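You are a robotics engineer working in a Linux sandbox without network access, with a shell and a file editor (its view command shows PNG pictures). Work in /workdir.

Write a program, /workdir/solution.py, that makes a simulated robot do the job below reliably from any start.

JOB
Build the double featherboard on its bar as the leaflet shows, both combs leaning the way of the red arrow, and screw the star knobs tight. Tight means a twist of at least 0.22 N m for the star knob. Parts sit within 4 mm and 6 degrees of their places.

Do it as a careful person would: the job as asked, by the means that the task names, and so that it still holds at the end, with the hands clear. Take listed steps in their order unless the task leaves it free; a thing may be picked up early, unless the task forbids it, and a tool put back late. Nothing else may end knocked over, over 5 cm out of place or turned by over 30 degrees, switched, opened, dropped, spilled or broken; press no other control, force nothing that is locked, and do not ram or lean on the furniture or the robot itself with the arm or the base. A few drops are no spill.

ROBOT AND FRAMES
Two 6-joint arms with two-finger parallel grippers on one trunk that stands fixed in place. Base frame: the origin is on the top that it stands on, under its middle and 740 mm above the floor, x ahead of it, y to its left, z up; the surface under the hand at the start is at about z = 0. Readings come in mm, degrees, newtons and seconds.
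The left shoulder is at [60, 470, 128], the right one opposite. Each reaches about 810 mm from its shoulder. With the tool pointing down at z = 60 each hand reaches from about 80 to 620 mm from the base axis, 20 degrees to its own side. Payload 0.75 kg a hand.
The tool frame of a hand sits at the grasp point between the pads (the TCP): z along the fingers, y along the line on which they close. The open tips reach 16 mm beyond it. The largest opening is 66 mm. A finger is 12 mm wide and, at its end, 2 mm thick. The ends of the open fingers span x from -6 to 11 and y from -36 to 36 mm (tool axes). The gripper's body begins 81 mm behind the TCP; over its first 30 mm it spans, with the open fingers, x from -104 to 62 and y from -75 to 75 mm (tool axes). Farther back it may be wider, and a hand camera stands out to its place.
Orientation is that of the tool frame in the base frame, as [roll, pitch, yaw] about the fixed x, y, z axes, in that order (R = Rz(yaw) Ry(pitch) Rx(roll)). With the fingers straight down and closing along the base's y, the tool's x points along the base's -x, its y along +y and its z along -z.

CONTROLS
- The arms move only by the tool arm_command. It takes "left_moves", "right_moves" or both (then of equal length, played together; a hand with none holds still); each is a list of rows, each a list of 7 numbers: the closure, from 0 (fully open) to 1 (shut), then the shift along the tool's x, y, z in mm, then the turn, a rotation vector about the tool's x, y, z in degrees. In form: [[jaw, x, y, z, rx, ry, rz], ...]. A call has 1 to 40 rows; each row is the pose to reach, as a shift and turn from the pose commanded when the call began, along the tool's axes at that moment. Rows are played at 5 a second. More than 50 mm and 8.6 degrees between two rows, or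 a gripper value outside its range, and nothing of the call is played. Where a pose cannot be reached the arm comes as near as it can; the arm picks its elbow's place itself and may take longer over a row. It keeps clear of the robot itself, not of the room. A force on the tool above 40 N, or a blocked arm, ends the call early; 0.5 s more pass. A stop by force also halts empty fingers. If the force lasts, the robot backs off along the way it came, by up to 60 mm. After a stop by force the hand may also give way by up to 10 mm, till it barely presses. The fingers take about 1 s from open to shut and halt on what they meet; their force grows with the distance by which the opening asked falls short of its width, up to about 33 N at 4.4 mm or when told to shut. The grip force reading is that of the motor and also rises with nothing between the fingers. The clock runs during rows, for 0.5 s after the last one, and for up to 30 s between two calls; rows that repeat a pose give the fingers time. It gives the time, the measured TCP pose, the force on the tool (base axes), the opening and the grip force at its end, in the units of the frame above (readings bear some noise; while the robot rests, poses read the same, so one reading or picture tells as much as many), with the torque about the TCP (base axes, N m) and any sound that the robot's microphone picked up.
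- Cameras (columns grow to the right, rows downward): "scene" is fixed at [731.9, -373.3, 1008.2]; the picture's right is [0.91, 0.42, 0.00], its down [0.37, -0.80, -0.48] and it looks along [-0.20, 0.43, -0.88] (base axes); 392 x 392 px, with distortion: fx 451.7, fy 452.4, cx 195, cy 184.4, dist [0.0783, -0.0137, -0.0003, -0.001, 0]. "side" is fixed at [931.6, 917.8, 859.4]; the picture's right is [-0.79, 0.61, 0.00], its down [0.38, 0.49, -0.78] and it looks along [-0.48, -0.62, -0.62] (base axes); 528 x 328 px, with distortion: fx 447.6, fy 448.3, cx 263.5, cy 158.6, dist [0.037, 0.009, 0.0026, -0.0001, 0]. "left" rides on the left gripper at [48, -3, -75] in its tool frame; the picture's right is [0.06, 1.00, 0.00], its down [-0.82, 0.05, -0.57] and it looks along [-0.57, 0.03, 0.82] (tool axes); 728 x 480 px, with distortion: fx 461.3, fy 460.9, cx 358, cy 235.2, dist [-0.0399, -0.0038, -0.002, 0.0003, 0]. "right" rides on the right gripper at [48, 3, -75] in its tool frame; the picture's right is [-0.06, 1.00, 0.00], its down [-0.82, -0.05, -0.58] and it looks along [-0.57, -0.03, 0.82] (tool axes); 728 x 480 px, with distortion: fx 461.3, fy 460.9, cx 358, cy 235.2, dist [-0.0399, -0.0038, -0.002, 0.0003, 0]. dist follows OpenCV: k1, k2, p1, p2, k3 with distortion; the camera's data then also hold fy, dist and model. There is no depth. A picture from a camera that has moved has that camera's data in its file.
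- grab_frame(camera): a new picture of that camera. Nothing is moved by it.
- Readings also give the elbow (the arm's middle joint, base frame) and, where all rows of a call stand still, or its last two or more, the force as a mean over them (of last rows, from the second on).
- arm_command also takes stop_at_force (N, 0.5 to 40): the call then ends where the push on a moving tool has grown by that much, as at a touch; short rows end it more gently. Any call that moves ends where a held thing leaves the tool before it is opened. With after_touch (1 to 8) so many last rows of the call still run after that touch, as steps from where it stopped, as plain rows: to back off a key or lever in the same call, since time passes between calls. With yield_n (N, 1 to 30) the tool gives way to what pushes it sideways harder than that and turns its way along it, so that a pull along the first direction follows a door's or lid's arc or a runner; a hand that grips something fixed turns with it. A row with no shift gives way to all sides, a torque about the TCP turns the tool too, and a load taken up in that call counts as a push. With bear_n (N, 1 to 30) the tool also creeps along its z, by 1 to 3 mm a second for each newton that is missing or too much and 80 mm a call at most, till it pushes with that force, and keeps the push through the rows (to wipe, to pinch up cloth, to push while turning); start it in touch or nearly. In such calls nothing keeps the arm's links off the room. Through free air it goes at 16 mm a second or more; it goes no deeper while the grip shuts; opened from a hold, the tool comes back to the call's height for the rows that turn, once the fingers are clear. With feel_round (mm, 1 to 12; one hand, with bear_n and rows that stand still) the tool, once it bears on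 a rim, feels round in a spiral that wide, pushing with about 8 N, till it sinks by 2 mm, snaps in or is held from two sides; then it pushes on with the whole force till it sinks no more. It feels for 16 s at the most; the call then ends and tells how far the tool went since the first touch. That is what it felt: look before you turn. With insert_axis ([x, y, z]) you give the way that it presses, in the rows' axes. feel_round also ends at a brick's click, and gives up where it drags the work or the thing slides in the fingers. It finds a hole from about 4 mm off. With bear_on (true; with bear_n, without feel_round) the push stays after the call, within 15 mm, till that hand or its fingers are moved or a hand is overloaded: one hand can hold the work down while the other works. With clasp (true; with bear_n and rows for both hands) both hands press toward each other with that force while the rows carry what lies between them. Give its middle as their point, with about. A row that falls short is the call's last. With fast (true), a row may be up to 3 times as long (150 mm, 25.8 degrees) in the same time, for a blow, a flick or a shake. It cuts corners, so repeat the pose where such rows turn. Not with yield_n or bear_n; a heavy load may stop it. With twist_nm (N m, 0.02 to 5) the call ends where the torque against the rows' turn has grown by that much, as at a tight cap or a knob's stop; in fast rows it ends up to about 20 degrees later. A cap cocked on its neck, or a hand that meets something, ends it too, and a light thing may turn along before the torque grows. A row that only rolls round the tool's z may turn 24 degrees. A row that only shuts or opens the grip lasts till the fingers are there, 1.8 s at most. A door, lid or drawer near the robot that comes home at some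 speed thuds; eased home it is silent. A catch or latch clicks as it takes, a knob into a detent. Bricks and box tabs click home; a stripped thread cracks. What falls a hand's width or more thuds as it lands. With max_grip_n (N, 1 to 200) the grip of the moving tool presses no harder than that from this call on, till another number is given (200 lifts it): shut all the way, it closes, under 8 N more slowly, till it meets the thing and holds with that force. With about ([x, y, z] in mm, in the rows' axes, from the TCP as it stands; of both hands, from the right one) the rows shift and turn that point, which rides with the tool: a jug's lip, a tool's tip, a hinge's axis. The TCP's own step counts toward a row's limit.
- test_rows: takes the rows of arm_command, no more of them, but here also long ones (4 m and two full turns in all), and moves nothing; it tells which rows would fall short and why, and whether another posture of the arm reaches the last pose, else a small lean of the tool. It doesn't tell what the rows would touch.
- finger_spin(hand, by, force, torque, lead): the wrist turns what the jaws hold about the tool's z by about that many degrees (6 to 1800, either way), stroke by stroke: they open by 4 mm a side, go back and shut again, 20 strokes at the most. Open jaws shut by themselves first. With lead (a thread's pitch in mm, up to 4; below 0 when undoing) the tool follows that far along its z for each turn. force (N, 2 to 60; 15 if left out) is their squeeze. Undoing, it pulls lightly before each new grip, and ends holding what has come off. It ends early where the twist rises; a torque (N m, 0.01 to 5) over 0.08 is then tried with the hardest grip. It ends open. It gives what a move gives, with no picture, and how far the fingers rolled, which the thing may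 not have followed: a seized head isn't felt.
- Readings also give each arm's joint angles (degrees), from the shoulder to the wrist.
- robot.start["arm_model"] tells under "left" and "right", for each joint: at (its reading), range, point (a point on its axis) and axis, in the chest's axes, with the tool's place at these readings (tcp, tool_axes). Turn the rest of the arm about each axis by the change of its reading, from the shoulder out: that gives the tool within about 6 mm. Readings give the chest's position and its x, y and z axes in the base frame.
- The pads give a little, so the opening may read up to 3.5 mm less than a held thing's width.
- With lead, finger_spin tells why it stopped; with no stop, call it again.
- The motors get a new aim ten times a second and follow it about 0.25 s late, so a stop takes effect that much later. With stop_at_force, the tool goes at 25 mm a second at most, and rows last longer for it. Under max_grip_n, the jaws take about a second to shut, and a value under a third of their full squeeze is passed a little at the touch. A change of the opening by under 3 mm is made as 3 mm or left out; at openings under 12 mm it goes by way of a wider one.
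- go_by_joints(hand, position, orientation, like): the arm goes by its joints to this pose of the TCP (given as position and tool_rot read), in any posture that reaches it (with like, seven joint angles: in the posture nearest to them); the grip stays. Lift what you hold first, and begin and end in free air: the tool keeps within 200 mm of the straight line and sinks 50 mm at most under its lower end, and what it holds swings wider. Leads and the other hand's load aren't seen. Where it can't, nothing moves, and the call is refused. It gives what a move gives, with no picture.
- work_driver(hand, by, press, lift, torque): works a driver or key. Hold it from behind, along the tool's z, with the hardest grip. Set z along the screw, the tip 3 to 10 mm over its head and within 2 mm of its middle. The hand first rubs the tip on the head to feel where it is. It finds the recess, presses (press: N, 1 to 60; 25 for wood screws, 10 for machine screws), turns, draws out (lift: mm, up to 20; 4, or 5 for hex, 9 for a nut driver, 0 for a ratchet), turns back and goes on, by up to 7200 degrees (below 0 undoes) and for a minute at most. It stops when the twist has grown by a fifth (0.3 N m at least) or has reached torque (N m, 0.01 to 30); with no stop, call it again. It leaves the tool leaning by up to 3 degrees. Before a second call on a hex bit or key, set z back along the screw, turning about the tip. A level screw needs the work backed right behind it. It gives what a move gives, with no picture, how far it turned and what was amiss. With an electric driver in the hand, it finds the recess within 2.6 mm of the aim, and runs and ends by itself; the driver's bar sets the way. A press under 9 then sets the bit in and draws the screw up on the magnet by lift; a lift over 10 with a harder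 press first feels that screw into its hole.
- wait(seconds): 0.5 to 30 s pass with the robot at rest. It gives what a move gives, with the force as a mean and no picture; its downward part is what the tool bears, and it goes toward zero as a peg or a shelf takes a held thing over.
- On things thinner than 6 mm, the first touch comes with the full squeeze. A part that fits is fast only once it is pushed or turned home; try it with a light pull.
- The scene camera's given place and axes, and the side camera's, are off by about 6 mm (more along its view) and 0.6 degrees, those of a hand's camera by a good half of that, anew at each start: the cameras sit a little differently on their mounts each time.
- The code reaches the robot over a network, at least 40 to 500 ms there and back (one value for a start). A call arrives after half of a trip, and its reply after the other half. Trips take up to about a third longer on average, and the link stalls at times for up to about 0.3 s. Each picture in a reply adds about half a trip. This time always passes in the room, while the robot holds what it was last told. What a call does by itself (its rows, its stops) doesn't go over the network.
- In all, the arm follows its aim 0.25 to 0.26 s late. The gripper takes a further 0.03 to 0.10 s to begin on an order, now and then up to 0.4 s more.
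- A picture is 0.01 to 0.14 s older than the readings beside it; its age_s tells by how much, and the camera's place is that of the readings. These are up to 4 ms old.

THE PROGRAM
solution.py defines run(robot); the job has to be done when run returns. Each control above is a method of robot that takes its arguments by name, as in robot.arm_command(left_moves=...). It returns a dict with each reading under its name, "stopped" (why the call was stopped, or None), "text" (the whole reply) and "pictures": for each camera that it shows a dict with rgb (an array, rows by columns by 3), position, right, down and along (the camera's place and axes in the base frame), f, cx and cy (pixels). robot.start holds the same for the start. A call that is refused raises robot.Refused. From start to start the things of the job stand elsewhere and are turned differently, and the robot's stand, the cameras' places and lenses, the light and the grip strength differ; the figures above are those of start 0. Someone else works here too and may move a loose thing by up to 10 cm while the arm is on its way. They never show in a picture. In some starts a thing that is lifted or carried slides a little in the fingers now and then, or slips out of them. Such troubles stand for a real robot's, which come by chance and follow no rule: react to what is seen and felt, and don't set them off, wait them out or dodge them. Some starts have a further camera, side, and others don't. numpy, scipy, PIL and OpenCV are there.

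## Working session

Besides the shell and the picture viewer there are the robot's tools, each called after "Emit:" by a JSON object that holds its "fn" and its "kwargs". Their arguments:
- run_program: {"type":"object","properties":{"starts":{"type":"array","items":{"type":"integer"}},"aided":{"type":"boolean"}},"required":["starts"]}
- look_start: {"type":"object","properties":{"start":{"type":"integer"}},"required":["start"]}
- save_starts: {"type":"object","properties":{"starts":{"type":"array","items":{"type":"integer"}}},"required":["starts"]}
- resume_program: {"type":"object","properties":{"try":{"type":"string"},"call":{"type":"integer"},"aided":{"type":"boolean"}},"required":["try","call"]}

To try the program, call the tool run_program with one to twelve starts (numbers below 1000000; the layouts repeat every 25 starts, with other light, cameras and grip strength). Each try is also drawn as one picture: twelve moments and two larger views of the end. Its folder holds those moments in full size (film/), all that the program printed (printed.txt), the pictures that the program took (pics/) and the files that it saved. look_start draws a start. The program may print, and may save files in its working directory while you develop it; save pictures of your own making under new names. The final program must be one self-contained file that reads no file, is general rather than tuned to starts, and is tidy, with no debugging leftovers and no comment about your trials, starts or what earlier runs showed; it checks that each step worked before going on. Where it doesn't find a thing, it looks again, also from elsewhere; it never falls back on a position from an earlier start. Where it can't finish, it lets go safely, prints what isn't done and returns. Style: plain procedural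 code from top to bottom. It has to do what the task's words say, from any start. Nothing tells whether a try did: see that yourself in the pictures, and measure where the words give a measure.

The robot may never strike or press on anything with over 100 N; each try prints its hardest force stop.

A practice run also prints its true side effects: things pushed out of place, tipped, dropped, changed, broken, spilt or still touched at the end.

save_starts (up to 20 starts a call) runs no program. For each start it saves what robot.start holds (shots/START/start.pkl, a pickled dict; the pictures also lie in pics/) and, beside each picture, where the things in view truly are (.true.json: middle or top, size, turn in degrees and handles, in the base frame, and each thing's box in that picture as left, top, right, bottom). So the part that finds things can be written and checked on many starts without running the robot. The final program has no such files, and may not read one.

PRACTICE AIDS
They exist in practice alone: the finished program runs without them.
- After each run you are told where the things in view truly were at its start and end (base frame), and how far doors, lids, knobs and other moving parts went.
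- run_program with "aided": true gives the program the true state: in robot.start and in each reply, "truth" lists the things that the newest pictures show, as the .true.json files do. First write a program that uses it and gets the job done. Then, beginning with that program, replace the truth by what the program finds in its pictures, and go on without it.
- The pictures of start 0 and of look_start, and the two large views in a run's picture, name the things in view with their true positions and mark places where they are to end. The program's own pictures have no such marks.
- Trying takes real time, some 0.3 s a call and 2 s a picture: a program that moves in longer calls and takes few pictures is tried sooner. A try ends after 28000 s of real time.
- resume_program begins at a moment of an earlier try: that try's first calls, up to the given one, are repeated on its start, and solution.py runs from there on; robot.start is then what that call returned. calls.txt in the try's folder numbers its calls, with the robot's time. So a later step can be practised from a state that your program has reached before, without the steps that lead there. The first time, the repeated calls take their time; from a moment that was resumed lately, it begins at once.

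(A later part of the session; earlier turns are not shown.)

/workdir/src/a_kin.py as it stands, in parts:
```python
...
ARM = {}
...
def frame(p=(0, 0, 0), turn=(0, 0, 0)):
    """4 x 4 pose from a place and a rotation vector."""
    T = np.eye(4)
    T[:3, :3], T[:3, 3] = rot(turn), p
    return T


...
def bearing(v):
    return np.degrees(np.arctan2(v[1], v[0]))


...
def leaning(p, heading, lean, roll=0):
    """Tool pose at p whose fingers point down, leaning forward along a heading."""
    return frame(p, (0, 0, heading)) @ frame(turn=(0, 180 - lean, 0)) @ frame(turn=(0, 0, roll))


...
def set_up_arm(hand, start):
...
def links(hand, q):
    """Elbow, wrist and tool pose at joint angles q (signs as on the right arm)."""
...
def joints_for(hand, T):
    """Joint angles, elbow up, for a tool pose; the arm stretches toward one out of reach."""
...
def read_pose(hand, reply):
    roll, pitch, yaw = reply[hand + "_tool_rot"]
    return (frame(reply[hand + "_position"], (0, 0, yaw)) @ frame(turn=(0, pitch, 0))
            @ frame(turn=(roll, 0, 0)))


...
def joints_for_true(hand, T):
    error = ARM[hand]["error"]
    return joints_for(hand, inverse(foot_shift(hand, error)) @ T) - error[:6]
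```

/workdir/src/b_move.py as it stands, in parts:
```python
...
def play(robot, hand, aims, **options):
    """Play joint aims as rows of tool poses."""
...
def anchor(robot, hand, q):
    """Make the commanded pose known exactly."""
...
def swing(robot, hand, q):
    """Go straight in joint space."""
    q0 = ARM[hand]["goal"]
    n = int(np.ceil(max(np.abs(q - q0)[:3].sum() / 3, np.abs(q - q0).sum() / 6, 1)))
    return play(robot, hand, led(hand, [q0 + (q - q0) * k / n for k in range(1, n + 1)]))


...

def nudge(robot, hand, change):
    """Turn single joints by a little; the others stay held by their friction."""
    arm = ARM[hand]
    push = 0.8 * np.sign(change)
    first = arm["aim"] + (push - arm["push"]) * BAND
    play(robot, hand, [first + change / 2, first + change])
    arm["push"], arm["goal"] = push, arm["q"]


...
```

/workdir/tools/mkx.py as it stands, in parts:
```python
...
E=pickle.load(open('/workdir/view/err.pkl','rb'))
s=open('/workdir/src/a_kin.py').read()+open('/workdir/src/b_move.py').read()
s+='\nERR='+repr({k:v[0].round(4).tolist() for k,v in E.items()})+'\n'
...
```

```bash
cd /workdir/runs/021_start0; cat log.txt | cut -c1-190 | grep -v "truth.*18.0\] \|truth thick\|640.0, 21" | head -190; tail -3 printed.txt
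```

```text
a pick [ 0.53  0.01 -0.18] 57.0
   truth ash featherboard [449.0, 48.0, 130.0] 90.0 0 [120.0, 139.0]
 off (0, 0)
    1 True [0.2 0.1 2.5] [ 0.7 -0.3  0. ] [ 0.5 -0.5 -4.2] [0.6, -1.2, 0.4]
   down [-0.29 -0.42  0.83] [-0.3, -1.0, -0.6]
   truth ash featherboard [448.0, 47.0, 28.0] 89.0 0 [19.0, 37.0]
b pick [-0.62 -0.36  0.14] 27.0
   truth ash featherboard [448.0, 47.0, 28.0] 89.0 0 [19.0, 37.0]
   truth walnut spacer [454.0, 89.0, 130.0] 73.0 1 [120.0, 139.0]
 off (0, 0)
    1 True [-0.1  0.8  2.9] [ 0.2 -0.9 -0.7] [-0.1 -0.8 -4.3] [0.3, -0.1, 1.1]
   down [ 0.39 -1.28 -0.22] [0.1, 0.3, 1.3]
   truth walnut spacer [455.0, 90.0, 46.0] 73.0 0 [37.0, 55.0]
c pick [-0.47  0.05 -0.23] 26.6
   truth ash featherboard [447.0, 47.0, 28.0] 90.0 0 [19.0, 37.0]
   truth walnut spacer [456.0, 1.0, 130.0] -169.0 0 [121.0, 139.0]
   truth walnut spacer [455.0, 90.0, 46.0] 73.0 0 [37.0, 55.0]
 test (0, 0)
    1 True [ 0.5 -0.4  3.3] [ 0.5 -0.1  1. ] [-0.  -0.7 -3.9] [0.2, 0.9, 0.6]
 test (0, 1.5)
    3 True [-0.1  0.3  4.2] [-0.3  0.   0.3] [ 0.4  1.  -0.3] [ 0.7  1.5 -0.4] [ 0.1 -2.6 -7.6] [2.8, 2.7, -0.1]
 test (0, -1.5)
    1 True [1.2 0.2 3. ] [-0.2 -0.2 -3.4] [-0.2  0.1 -6.2] [0.6, 0.3, 0.5]
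 test (1.5, 0)
    4 True [ 0.6 -0.   3.4] [ 0.8  0.2 -0.6] [ 2.1  1.  -1. ] [ 1.7  1.1 -1. ] [-1.3 -1.5 -1.4] [-1.7 -1.4 -9.3] [2.4, 3.7, 0.3]
 test (-1.5, 0)
    4 False [0.  0.2 4.6] [0.2 0.6 0.9] [ 0.3  1.2 -0.8] [ 0.5  1.7 -0.9] [-0.3  0.7 -0.5] [-0.5 -0.4 -0.5] [0.1, 0.0, 1.8]
 test (0, 2.5)
    4 False [0.2 0.2 4.3] [ 0.1  0.2 -0.6] [ 1.2  1.3 -0.9] [ 1.   1.5 -0.9] [-0.6  0.6 -1. ] [-0.6 -0.4 -0.9] [2.3, 1.5, 3.9]
 test (0, -2.5)
    3 True [-2.  -1.7  4.1] [-1.4 -0.8 -0.2] [ 0.3  1.1 -1.4] [ 0.3  1.2 -1.5] [ 0.9  1.5 -4.5] [1.7, 3.5, 0.1]
 test (2.5, 0)
    4 False [ 0.  -0.7  3.5] [ 1.3  0.1 -0.4] [ 2.1  1.  -0.8] [ 1.7  1.  -0.8] [ 0.3 -1.  -0.8] [ 0.   0.1 -0.8] [0.5, 2.1, 2.3]
 test (-2.5, 0)
    4 False [0.1 0.9 3.2] [0.3 1.5 1.4] [ 1.3  1.5 -0.7] [ 0.4  1.4 -0.7] [-0.1  0.1 -0.7] [-0.2 -0.9 -0.7] [1.9, 1.5, 2.5]
   truth ash featherboard [448.0, 46.0, 28.0] 89.0 0 [19.0, 37.0]
   truth walnut spacer [451.0, -2.0, 114.0] -172.0 3 [104.0, 123.0]
   truth walnut spacer [456.0, 89.0, 46.0] 73.0 0 [37.0, 55.0]
   truth mitre slot bar [455.0, 45.0, 49.0] 90.0 0 [9.0, 89.0]
 off (0, 0)
    1 True [ 0.6 -0.5  3.2] [ 0.9 -0.2 -1.2] [-0.1 -1.1 -6.5] [0.9, 1.9, 1.5]
   down [0.25 0.46 0.15] [0.0, -1.7, 1.9]
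   truth walnut spacer [455.0, 1.0, 46.0] -172.0 0 [37.0, 55.0]
   truth walnut spacer [456.0, 90.0, 46.0] 73.0 0 [37.0, 55.0]
d pick [ 0.3  -0.09  0.57] 57.0
   truth ash featherboard [448.0, 46.0, 125.0] 90.0 0 [116.0, 134.0]
   truth ash featherboard [448.0, 46.0, 28.0] 90.0 0 [19.0, 37.0]
   truth walnut spacer [455.0, 1.0, 46.0] -172.0 0 [37.0, 55.0]
   truth walnut spacer [456.0, 90.0, 46.0] 73.0 0 [37.0, 55.0]
 test (0, 0)
    3 True [-0.1  0.3  3.2] [-0.2  0.  -0.4] [ 1.2  1.7 -0.6] [ 0.8  1.5 -0.3] [ 0.6 -2.1 -6.8] [1.6, 1.8, -0.3]
 test (0, 1.5)
    4 True [0.6 0.4 6. ] [-0.2  0.3 -0. ] [ 0.2  1.3 -0.5] [ 0.1  1.4 -0.5] [-0.5  0.5 -0.4] [-0.5 -3.2 -8.1] [3.5, 2.6, -0.5]
 test (0, -1.5)
    0 True [-0.1 -0.4  0.3] [-0.1 -0.2 -5.5] [0.4, 1.7, 0.3]
 test (1.5, 0)
    4 True [-0.8 -0.1  1.1] [-0.7  0.7 -0.1] [ 0.5  2.5 -0.6] [ 0.2  2.2 -0.4] [-1.7  0.6 -0.5] [-0.4 -2.3 -8.1] [1.9, 1.2, -0.2]
 test (-1.5, 0)
    3 True [-1.   1.3  6.4] [-0.8  0.8  1.4] [-0.1  1.7 -0.2] [ 0.   1.7 -0.7] [-0.1 -2.5 -9.4] [4.4, 4.9, -1.7]
 test (0, 2.5)
    4 False [-0.2 -0.5 -0.5] [ 0.5  0.7 -0.8] [ 1.   1.7 -0.6] [ 0.8  1.9 -0.5] [ 0.2  1.2 -0.7] [-1.5  0.7 -0.7] [0.9, 0.3, 4.8]
 test (0, -2.5)
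    1 True [-0.2 -0.3  1.5] [ 0.6 -0.3  0.2] [ 0.7 -0.1 -4.7] [1.4, 2.4, 0.3]
 test (2.5, 0)
    3 True [-0.6 -0.1  2.8] [0.2 0.2 0.7] [ 0.9  1.6 -0.7] [ 0.8  1.7 -0.6] [-0.3 -1.4 -8.1] [2.3, 2.5, -0.7]
 test (-2.5, 0)
    4 True [0.6 0.2 3.9] [0.7 0.5 3.7] [-0.   1.  -0.1] [-0.2  1.5 -0.8] [-1.7 -0.  -0.6] [ 0.9 -2.6 -5.2] [2.4, 3.2, -1.2]
   truth ash featherboard [446.0, 46.0, 115.0] 90.0 1 [105.0, 125.0]
   truth ash featherboard [448.0, 46.0, 28.0] 90.0 0 [19.0, 37.0]
   truth walnut spacer [456.0, 0.0, 46.0] -171.0 0 [37.0, 55.0]
   truth walnut spacer [456.0, 89.0, 46.0] 74.0 0 [37.0, 55.0]
   truth mitre slot bar [455.0, 45.0, 49.0] 90.0 0 [9.0, 89.0]
 off (0, 0)
    3 True [ 1.  -0.4  3.6] [ 1.4  0.3 -0.5] [ 1.7  1.1 -0.8] [ 0.9  1.  -0.3] [ 0.1 -1.6 -6.7] [3.0, 3.5, -0.7]
   down [-0.63 -1.21  1.55] [0.9, 0.8, 0.6]
   truth ash featherboard [448.0, 46.0, 64.0] 90.0 0 [54.0, 73.0]
   truth ash featherboard [448.0, 46.0, 28.0] 90.0 0 [19.0, 37.0]
e pick [-0.63 -0.19 -0.57] 22.4
   truth ash featherboard [448.0, 46.0, 64.0] 90.0 0 [54.0, 73.0]
   truth ash featherboard [448.0, 46.0, 28.0] 90.0 0 [19.0, 37.0]
   truth walnut spacer [456.0, 1.0, 46.0] -171.0 0 [37.0, 55.0]
   truth walnut spacer [456.0, 90.0, 46.0] 74.0 0 [37.0, 55.0]
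 off (0, 0)
    1 True [-0.1 -0.9  3.6] [ 0.1 -0.9 -0.9] [ 0.2  0.8 -4.7] [-0.3, 0.7, 1.8]
   down [1.2  0.2  2.08] [-0.8, -0.7, 4.2]
f pick [ 0.05 -0.25 -0.41] 22.8
   truth ash featherboard [448.0, 47.0, 64.0] 90.0 0 [54.0, 73.0]
   truth ash featherboard [448.0, 46.0, 28.0] 90.0 0 [19.0, 37.0]
   truth walnut spacer [456.0, 1.0, 46.0] -171.0 0 [37.0, 55.0]
   truth walnut spacer [456.0, 90.0, 46.0] 74.0 0 [37.0, 55.0]
 off (0, 0)
    1 True [-0.2 -0.5  3. ] [-0.2 -0.3 -0.6] [ 0.2  0.3 -5. ] [0.7, 0.9, 0.3]
   down [0.81 1.   1.15] [0.3, -0.9, 3.1]
g pick [0.27 0.03 0.2 ] 35.7
   truth ash featherboard [449.0, 46.0, 64.0] 90.0 0 [54.0, 73.0]
   truth ash featherboard [448.0, 46.0, 28.0] 90.0 0 [19.0, 37.0]
   truth walnut spacer [456.0, 1.0, 46.0] -171.0 0 [37.0, 55.0]
   truth walnut spacer [456.0, 90.0, 46.0] 73.0 0 [37.0, 55.0]
 off (0, 0)
    1 True [-0.5 -0.2  3.2] [ 0.4  1.  -0.8] [ 0.4  0.4 -4.2] [0.3, -0.8, 1.0]
   down [-0.08 -0.22  2.63] [-0.2, -0.1, 6.5]
   truth star knob [456.0, 91.0, 94.0] 46.0 0 [83.0, 105.0]
stroke 0 -36 646.3 [-0.23  0.08 -6.66] lag -0.1 [-3.2, 0.6, -1.6] [ 0.07 -0.09  0.07] 35.7  
   truth star knob [456.0, 90.0, 94.0] -26.0 0 [83.0, 105.0]
stroke 4 -36 691.1 [-0.6  -0.23 -7.63] lag -0.1 [-2.5, 0.5, -0.2] [ 0.2  -0.21  0.05] 35.7  
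   truth star knob [455.0, 91.0, 93.0] 46.0 1 [82.0, 104.0]
stroke 8 -36 733.3 [ 0.3  -0.11 -9.22] lag 0.2 [-2.0, -0.3, -0.8] [ 0.08 -0.13  0.07] 35.7  
   truth star knob [454.0, 92.0, 92.0] 119.0 0 [81.0, 103.0]
stroke 12 -36 772.5 [  0.39   0.59 -11.07] lag 0.3 [-3.3, 2.2, -1.6] [-0.04 -0.11  0.08] 35.7  
   truth star knob [454.0, 90.0, 91.0] -169.0 0 [80.0, 102.0]
stroke 16 -36 815.0 [  0.55   0.39 -11.71] lag 0.1 [-3.7, 2.9, 0.3] [-0.08 -0.05  0.08] 35.7  
   truth star knob [455.0, 89.0, 90.0] -97.0 0 [79.0, 101.0]
stroke 20 -36 856.4 [  0.3   -0.2  -11.78] lag 0.1 [-2.2, 0.6, -1.5] [ 0.25 -0.16  0.01] 35.7  
   truth star knob [456.0, 90.0, 89.0] -25.0 0 [78.0, 100.0]
stroke 24 -36 937.5 [  0.42  -0.55 -12.51] lag 0.2 [-3.3, 1.2, -1.8] [-0.13 -0.08  0.06] 35.7  
   truth star knob [456.0, 91.0, 88.0] 47.0 0 [77.0, 99.0]
stroke 28 -36 1032.7 [ -0.05  -0.48 -15.01] lag -0.0 [-2.7, 0.2, 0.8] [ 0.21 -0.13  0.05] 35.7  
   truth star knob [454.0, 92.0, 87.0] 119.0 0 [76.0, 98.0]
stroke 29 -36 1057.4 [  0.36  -0.69 -14.09] lag 0.2 [-3.1, 1.5, 0.3] [0.17 0.01 0.16] 35.7  
stroke 30 30 1067.1 [  0.51  -0.21 -13.11] lag 0.3 [-0.4, -1.4, 1.8] [0.39 0.13 0.18] 35.7  
stroke 30 24 1068.4 [  0.87  -0.2  -13.04] lag 0.4 [-0.3, -1.9, 1.5] [0.24 0.13 0.21] 35.7  
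stroke 30 18 1069.7 [  1.33  -0.14 -13.05] lag 0.6 [0.2, -1.7, 1.7] [0.04 0.04 0.34] 35.7  
stroke 30 12 1071.1 [  1.67  -0.   -12.93] lag 0.7 [-0.4, -1.2, 0.5] [ 0.06 -0.02  0.39] 35.7  
stroke 30 6 1072.4 [  1.68   0.24 -13.03] lag 0.9 [0.7, -2.5, 0.9] [0.22 0.01 0.4 ] 35.7  
stroke 30 0 1073.7 [  1.84   0.66 -13.01] lag 1.1 [0.2, -1.5, 0.9] [0.06 0.09 0.54] 35.7  
stroke 30 -6 1075.0 [  1.78   1.34 -13.35] lag 1.4 [-1.4, 1.1, -0.3] [-0.08  0.07  0.57] 35.7  
stroke 30 -12 1076.3 [  3.21   2.98 -13.28] lag 1.3 [-5.0, 5.0, 0.4] [-0.14 -0.01  0.37] 35.3  
stroke 30 -18 1078.0 [  5.39   6.05 -14.74] lag 0.8 [-4.1, 5.5, -0.1] [-0.06 -0.13  0.27] 27.0  
stroke 30 -24 1079.3 [  5.11   6.83 -14.38] lag 1.7 [-6.1, 5.9, 0.5] [-0.19 -0.15  0.63] 27.4  
stroke 30 -30 1080.6 [  5.33   7.59 -14.46] lag 2.1 [-5.6, 6.7, 1.0] [-0.27 -0.07  0.67] 27.7  
stroke 30 -36 1081.9 [  5.5    9.25 -14.58] lag 2.1 [-6.4, 6.9, 1.3] [-0.23 -0.1   0.61] 28.1  
stroke 31 30 1091.1 [  2.67   1.21 -13.7 ] lag 1.6 [1.7, -2.2, 0.7] [0.1  0.05 0.69] 35.7  
stroke 31 24 1092.4 [  3.49   0.19 -14.02] lag 1.1 [1.5, -3.2, 0.2] [0.2  0.03 0.52] 36.5  
stroke 31 18 1093.7 [  3.84  -1.16 -13.97] lag 0.8 [4.0, -6.1, 0.2] [0.28 0.04 0.46] 36.5  
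stroke 31 6 1096.4 [  1.43  -5.52 -14.16] lag 0.7 [4.3, -6.6, -2.0] [0.04 0.05 0.48] 33.1  
stroke 31 0 1097.6 [  0.84  -6.29 -13.86] lag 1.0 [4.0, -7.2, -0.2] [0.39 0.08 0.87] 33.1  
stroke 31 -6 1099.0 [  0.58  -6.53 -13.61] lag 1.0 [1.8, -6.4, -2.0] [ 0.14 -0.11  0.74] 33.4  
stroke 31 -12 1100.4 [ -0.03  -6.48 -13.21] lag 1.5 [-1.0, -3.9, -2.1] [ 0.02 -0.13  0.84] 33.4  
stroke 31 -18 1101.7 [ -0.63  -6.92 -12.96] lag 1.6 [-1.7, -3.4, -3.0] [ 0.1  -0.21  1.14] 33.4  
   truth star knob [451.0, 92.0, 88.0] -14.0 5 [76.0, 101.0]
   truth star knob [457.0, 90.0, 86.0] -14.0 0 [75.0, 97.0]
k pick [-0.19 -0.5   0.27] 35.7
   truth ash featherboard [449.0, 46.0, 63.0] 90.0 0 [54.0, 72.0]
   truth ash featherboard [448.0, 46.0, 27.0] 89.0 0 [18.0, 36.0]
   truth walnut spacer [456.0, 1.0, 45.0] -171.0 0 [36.0, 54.0]
   truth walnut spacer [456.0, 90.0, 45.0] 73.0 0 [36.0, 54.0]
 off (0, 0)
    3 True [-0.3 -0.8  5.4] [-0.3 -0.5  1.9] [ 0.3  0.2 -1.7] [ 0.1  0.  -3.2] [-1.2 -0.4 -6. ] [2.6, -4.8, 1.3]
   down [-1.04 -0.49  2.99] [3.1, -4.0, 3.2]
   truth star knob [455.0, 90.0, 86.0] -14.0 1 [75.0, 98.0]
   truth star knob [452.0, 1.0, 94.0] 147.0 1 [82.0, 106.0]
stroke 0 -36 1155.8 [-0.39 -0.77 -6.26] lag 0.2 [-2.8, 1.9, -1.1] [ 0.12 -0.14  0.09] 35.7  
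   truth star knob [456.0, 90.0, 86.0] -14.0 1 [75.0, 98.0]
   truth star knob [454.0, 2.0, 94.0] 76.0 1 [82.0, 105.0]
stroke 4 -36 1200.5 [ 0.7   0.69 -8.57] lag 0.5 [-3.8, 3.3, -0.7] [-0.01 -0.06  0.06] 35.7  
   truth star knob [457.0, 90.0, 86.0] -14.0 0 [75.0, 97.0]
   truth star knob [454.0, 1.0, 93.0] 146.0 0 [82.0, 104.0]
stroke 8 -36 1246.9 [ 0.25 -1.05 -5.93] lag 0.3 [-4.0, 2.7, 0.7] [-0.18  0.01  0.09] 35.7  
   truth star knob [456.0, 89.0, 86.0] -14.0 0 [75.0, 97.0]
   truth star knob [454.0, -1.0, 92.0] -140.0 0 [80.0, 103.0]
stroke 12 -36 1291.6 [ 0.83  1.62 -9.67] lag 0.4 [-4.8, 4.7, -0.5] [-0.08 -0.04  0.07] 35.3  
   truth star knob [457.0, 89.0, 86.0] -14.0 0 [75.0, 97.0]
   truth star knob [456.0, -2.0, 91.0] -71.0 0 [80.0, 102.0]
stroke 16 -36 1331.7 [ 0.22 -0.17 -9.97] lag 0.2 [-3.5, 3.1, 0.0] [ 0.08 -0.01  0.05] 35.7  
   truth star knob [456.0, 89.0, 86.0] -14.0 0 [75.0, 98.0]
   truth star knob [456.0, 0.0, 90.0] 1.0 0 [79.0, 101.0]
stroke 20 -36 1380.3 [ -0.21   0.06 -11.38] lag 0.3 [-3.5, 2.4, 0.0] [-0.04 -0.1   0.11] 35.7  
   truth star knob [456.0, 90.0, 86.0] -14.0 0 [75.0, 97.0]
   truth star knob [455.0, 1.0, 89.0] 74.0 0 [78.0, 100.0]
stroke 24 -36 1461.1 [ -0.5   -0.19 -10.53] lag 0.2 [-2.3, 1.2, -1.8] [-0.09 -0.18  0.09] 35.7  
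   truth star knob [455.0, 90.0, 86.0] -14.0 1 [75.0, 98.0]
   truth star knob [453.0, 1.0, 88.0] 147.0 1 [76.0, 99.0]
stroke 28 -36 1555.9 [ -0.33   0.73 -13.28] lag -0.0 [-3.3, 0.2, -0.8] [ 0.16 -0.05  0.11] 35.3  
   truth star knob [456.0, 90.0, 86.0] -14.0 1 [75.0, 98.0]
   truth star knob [453.0, 0.0, 87.0] -142.0 1 [75.0, 98.0]
stroke 29 -36 1579.9 [ -0.46  -0.27 -13.06] lag 0.2 [-2.4, 0.7, 0.5] [ 0.09 -0.13  0.16] 35.7  
stroke 30 30 1589.2 [ -0.    -0.22 -13.77] lag 0.1 [2.9, -5.4, 0.8] [0.13 0.04 0.16] 35.7  
stroke 30 24 1590.5 [  0.17  -0.1  -13.89] lag 0.4 [2.5, -5.4, -0.1] [0.13 0.   0.21] 35.7  
stroke 30 18 1591.7 [  0.33  -0.02 -13.8 ] lag 0.3 [2.6, -5.2, 0.8] [0.29 0.02 0.26] 35.7  
stroke 30 12 1593.0 [  0.23   0.04 -13.87] lag 0.6 [4.4, -6.5, 0.5] [0.31 0.06 0.36] 35.7  
stroke 30 6 1594.4 [  0.16  -0.04 -13.9 ] lag 0.8 [4.1, -5.9, 0.9] [0.18 0.08 0.46] 35.7  
stroke 30 0 1595.7 [  0.    -0.06 -13.82] lag 0.8 [2.9, -6.4, -0.1] [ 0.22 -0.06  0.57] 35.7  
stroke 30 -6 1596.9 [ -0.02   0.02 -13.67] lag 1.0 [-1.7, -1.1, 0.9] [ 0.07 -0.09  0.74] 35.7  
stroke 30 -12 1598.3 [  0.27  -0.24 -13.63] lag 1.5 [-1.3, -1.7, -0.3] [ 0.07 -0.1   0.78] 35.7  
stroke 30 -18 1599.7 [ -0.09  -0.93 -13.51] lag 1.0 [-1.8, -0.3, 0.3] [-0.06 -0.2   0.68] 36.1  
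stroke 30 -24 1601.2 [ -0.83  -2.87 -13.4 ] lag 1.0 [-1.5, -1.1, 0.1] [-0.03 -0.18  0.64] 36.5  
stroke 30 -30 1602.4 [ -2.3   -4.41 -12.79] lag 0.6 [-1.6, -1.9, -0.4] [-0.07 -0.2   0.56] 36.5  
stroke 31 30 1612.7 [ -0.96  -1.63 -15.71] lag 0.5 [3.5, -6.7, 1.3] [0.18 0.1  0.41] 36.5  
stroke 31 24 1614.0 [ -2.5   -1.6  -15.68] lag -0.2 [3.5, -5.9, 0.2] [0.32 0.04 0.22] 36.1  
stroke 31 18 1615.3 [ -1.77  -2.24 -15.9 ] lag 0.4 [3.5, -6.8, 0.2] [ 0.29 -0.01  0.52] 35.3  
```

```bash
cd /workdir
python3 - <<'E'
s=open('src/b_move.py').read()
open('src/b_move.py','w').write(s[:s.index('\n\ndef nudge')])
E
cat > src/x_data.py <<'E'
def ok(h,T):
    q=joints_for_true(h,T); e,w,_=links(h,q)
    return np.linalg.norm(w-ARM[h]['shoulder'])<594 and abs(q[5])<165 and 10<q[4]<120 and abs(q[3])<80 and T[2,3]>125 and w[0]>270
def view(p,dist,heading,lean,roll):
    return leaning(p,heading,lean,roll)@frame(-np.array([48-dist*.36,0,-75+dist*.933]))
def run(robot):
    log=[]
    for h,s in (('left',1),('right',-1)):
        set_up_arm(h,robot.start); ARM[h]['push']=np.zeros(6)
        q=joints_for(h,leaning([280,s*560,280],s*20,0)); anchor(robot,h,q); ARM[h]['goal']=q
    r=robot.grab_frame(camera='scene'); truth=r['truth']; log.append(('scene',None,r['pictures']['scene']))
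    if 'side' in robot.start['pictures']: log.append(('side',None,robot.grab_frame(camera='side')['pictures']['side']))
    get=lambda n,h:np.array(min([t['centre'] for t in truth if t['name'].endswith(n)],key=lambda c:np.linalg.norm(c-ARM[h]['shoulder'])))
    for h,s in (('left',1),('right',-1)):
        park=ARM[h]['goal']; sh=ARM[h]['shoulder']
        for n,dist,dh,lean,roll in [('featherboard',380,0,0,0),('featherboard',240,0,0,70),('featherboard',240,0,0,-70),('spacer',220,35,25,0),('washer',220,-35,25,0),('knob',230,0,0,0),('bar',340,0,0,0),('bar',260,-35,25,0),('bar',260,35,25,0),('bar',260,0,10,60),('bar',260,0,10,-60)]:
            p=get(n,h); p[2]=20
            for more in range(0,40,5):
                T=view(p,dist,bearing(p-sh)+dh,lean+more,roll)
                if ok(h,T): break
            else: continue
            swing(robot,h,joints_for_true(h,T)); r=play(robot,h,[ARM[h]['aim']]*2)
            g=robot.grab_frame(camera=h); log.append((h,read_pose(h,r),g['pictures'][h]))
        swing(robot,h,park)
    r=robot.grab_frame(camera='scene')
    st={k:v for k,v in robot.start.items()}
    pickle.dump((log,truth,r['truth'],st),open('log.pkl','wb'))
E
python3 tools/mkx.py src/x_data.py
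```

```text
(no output)
```

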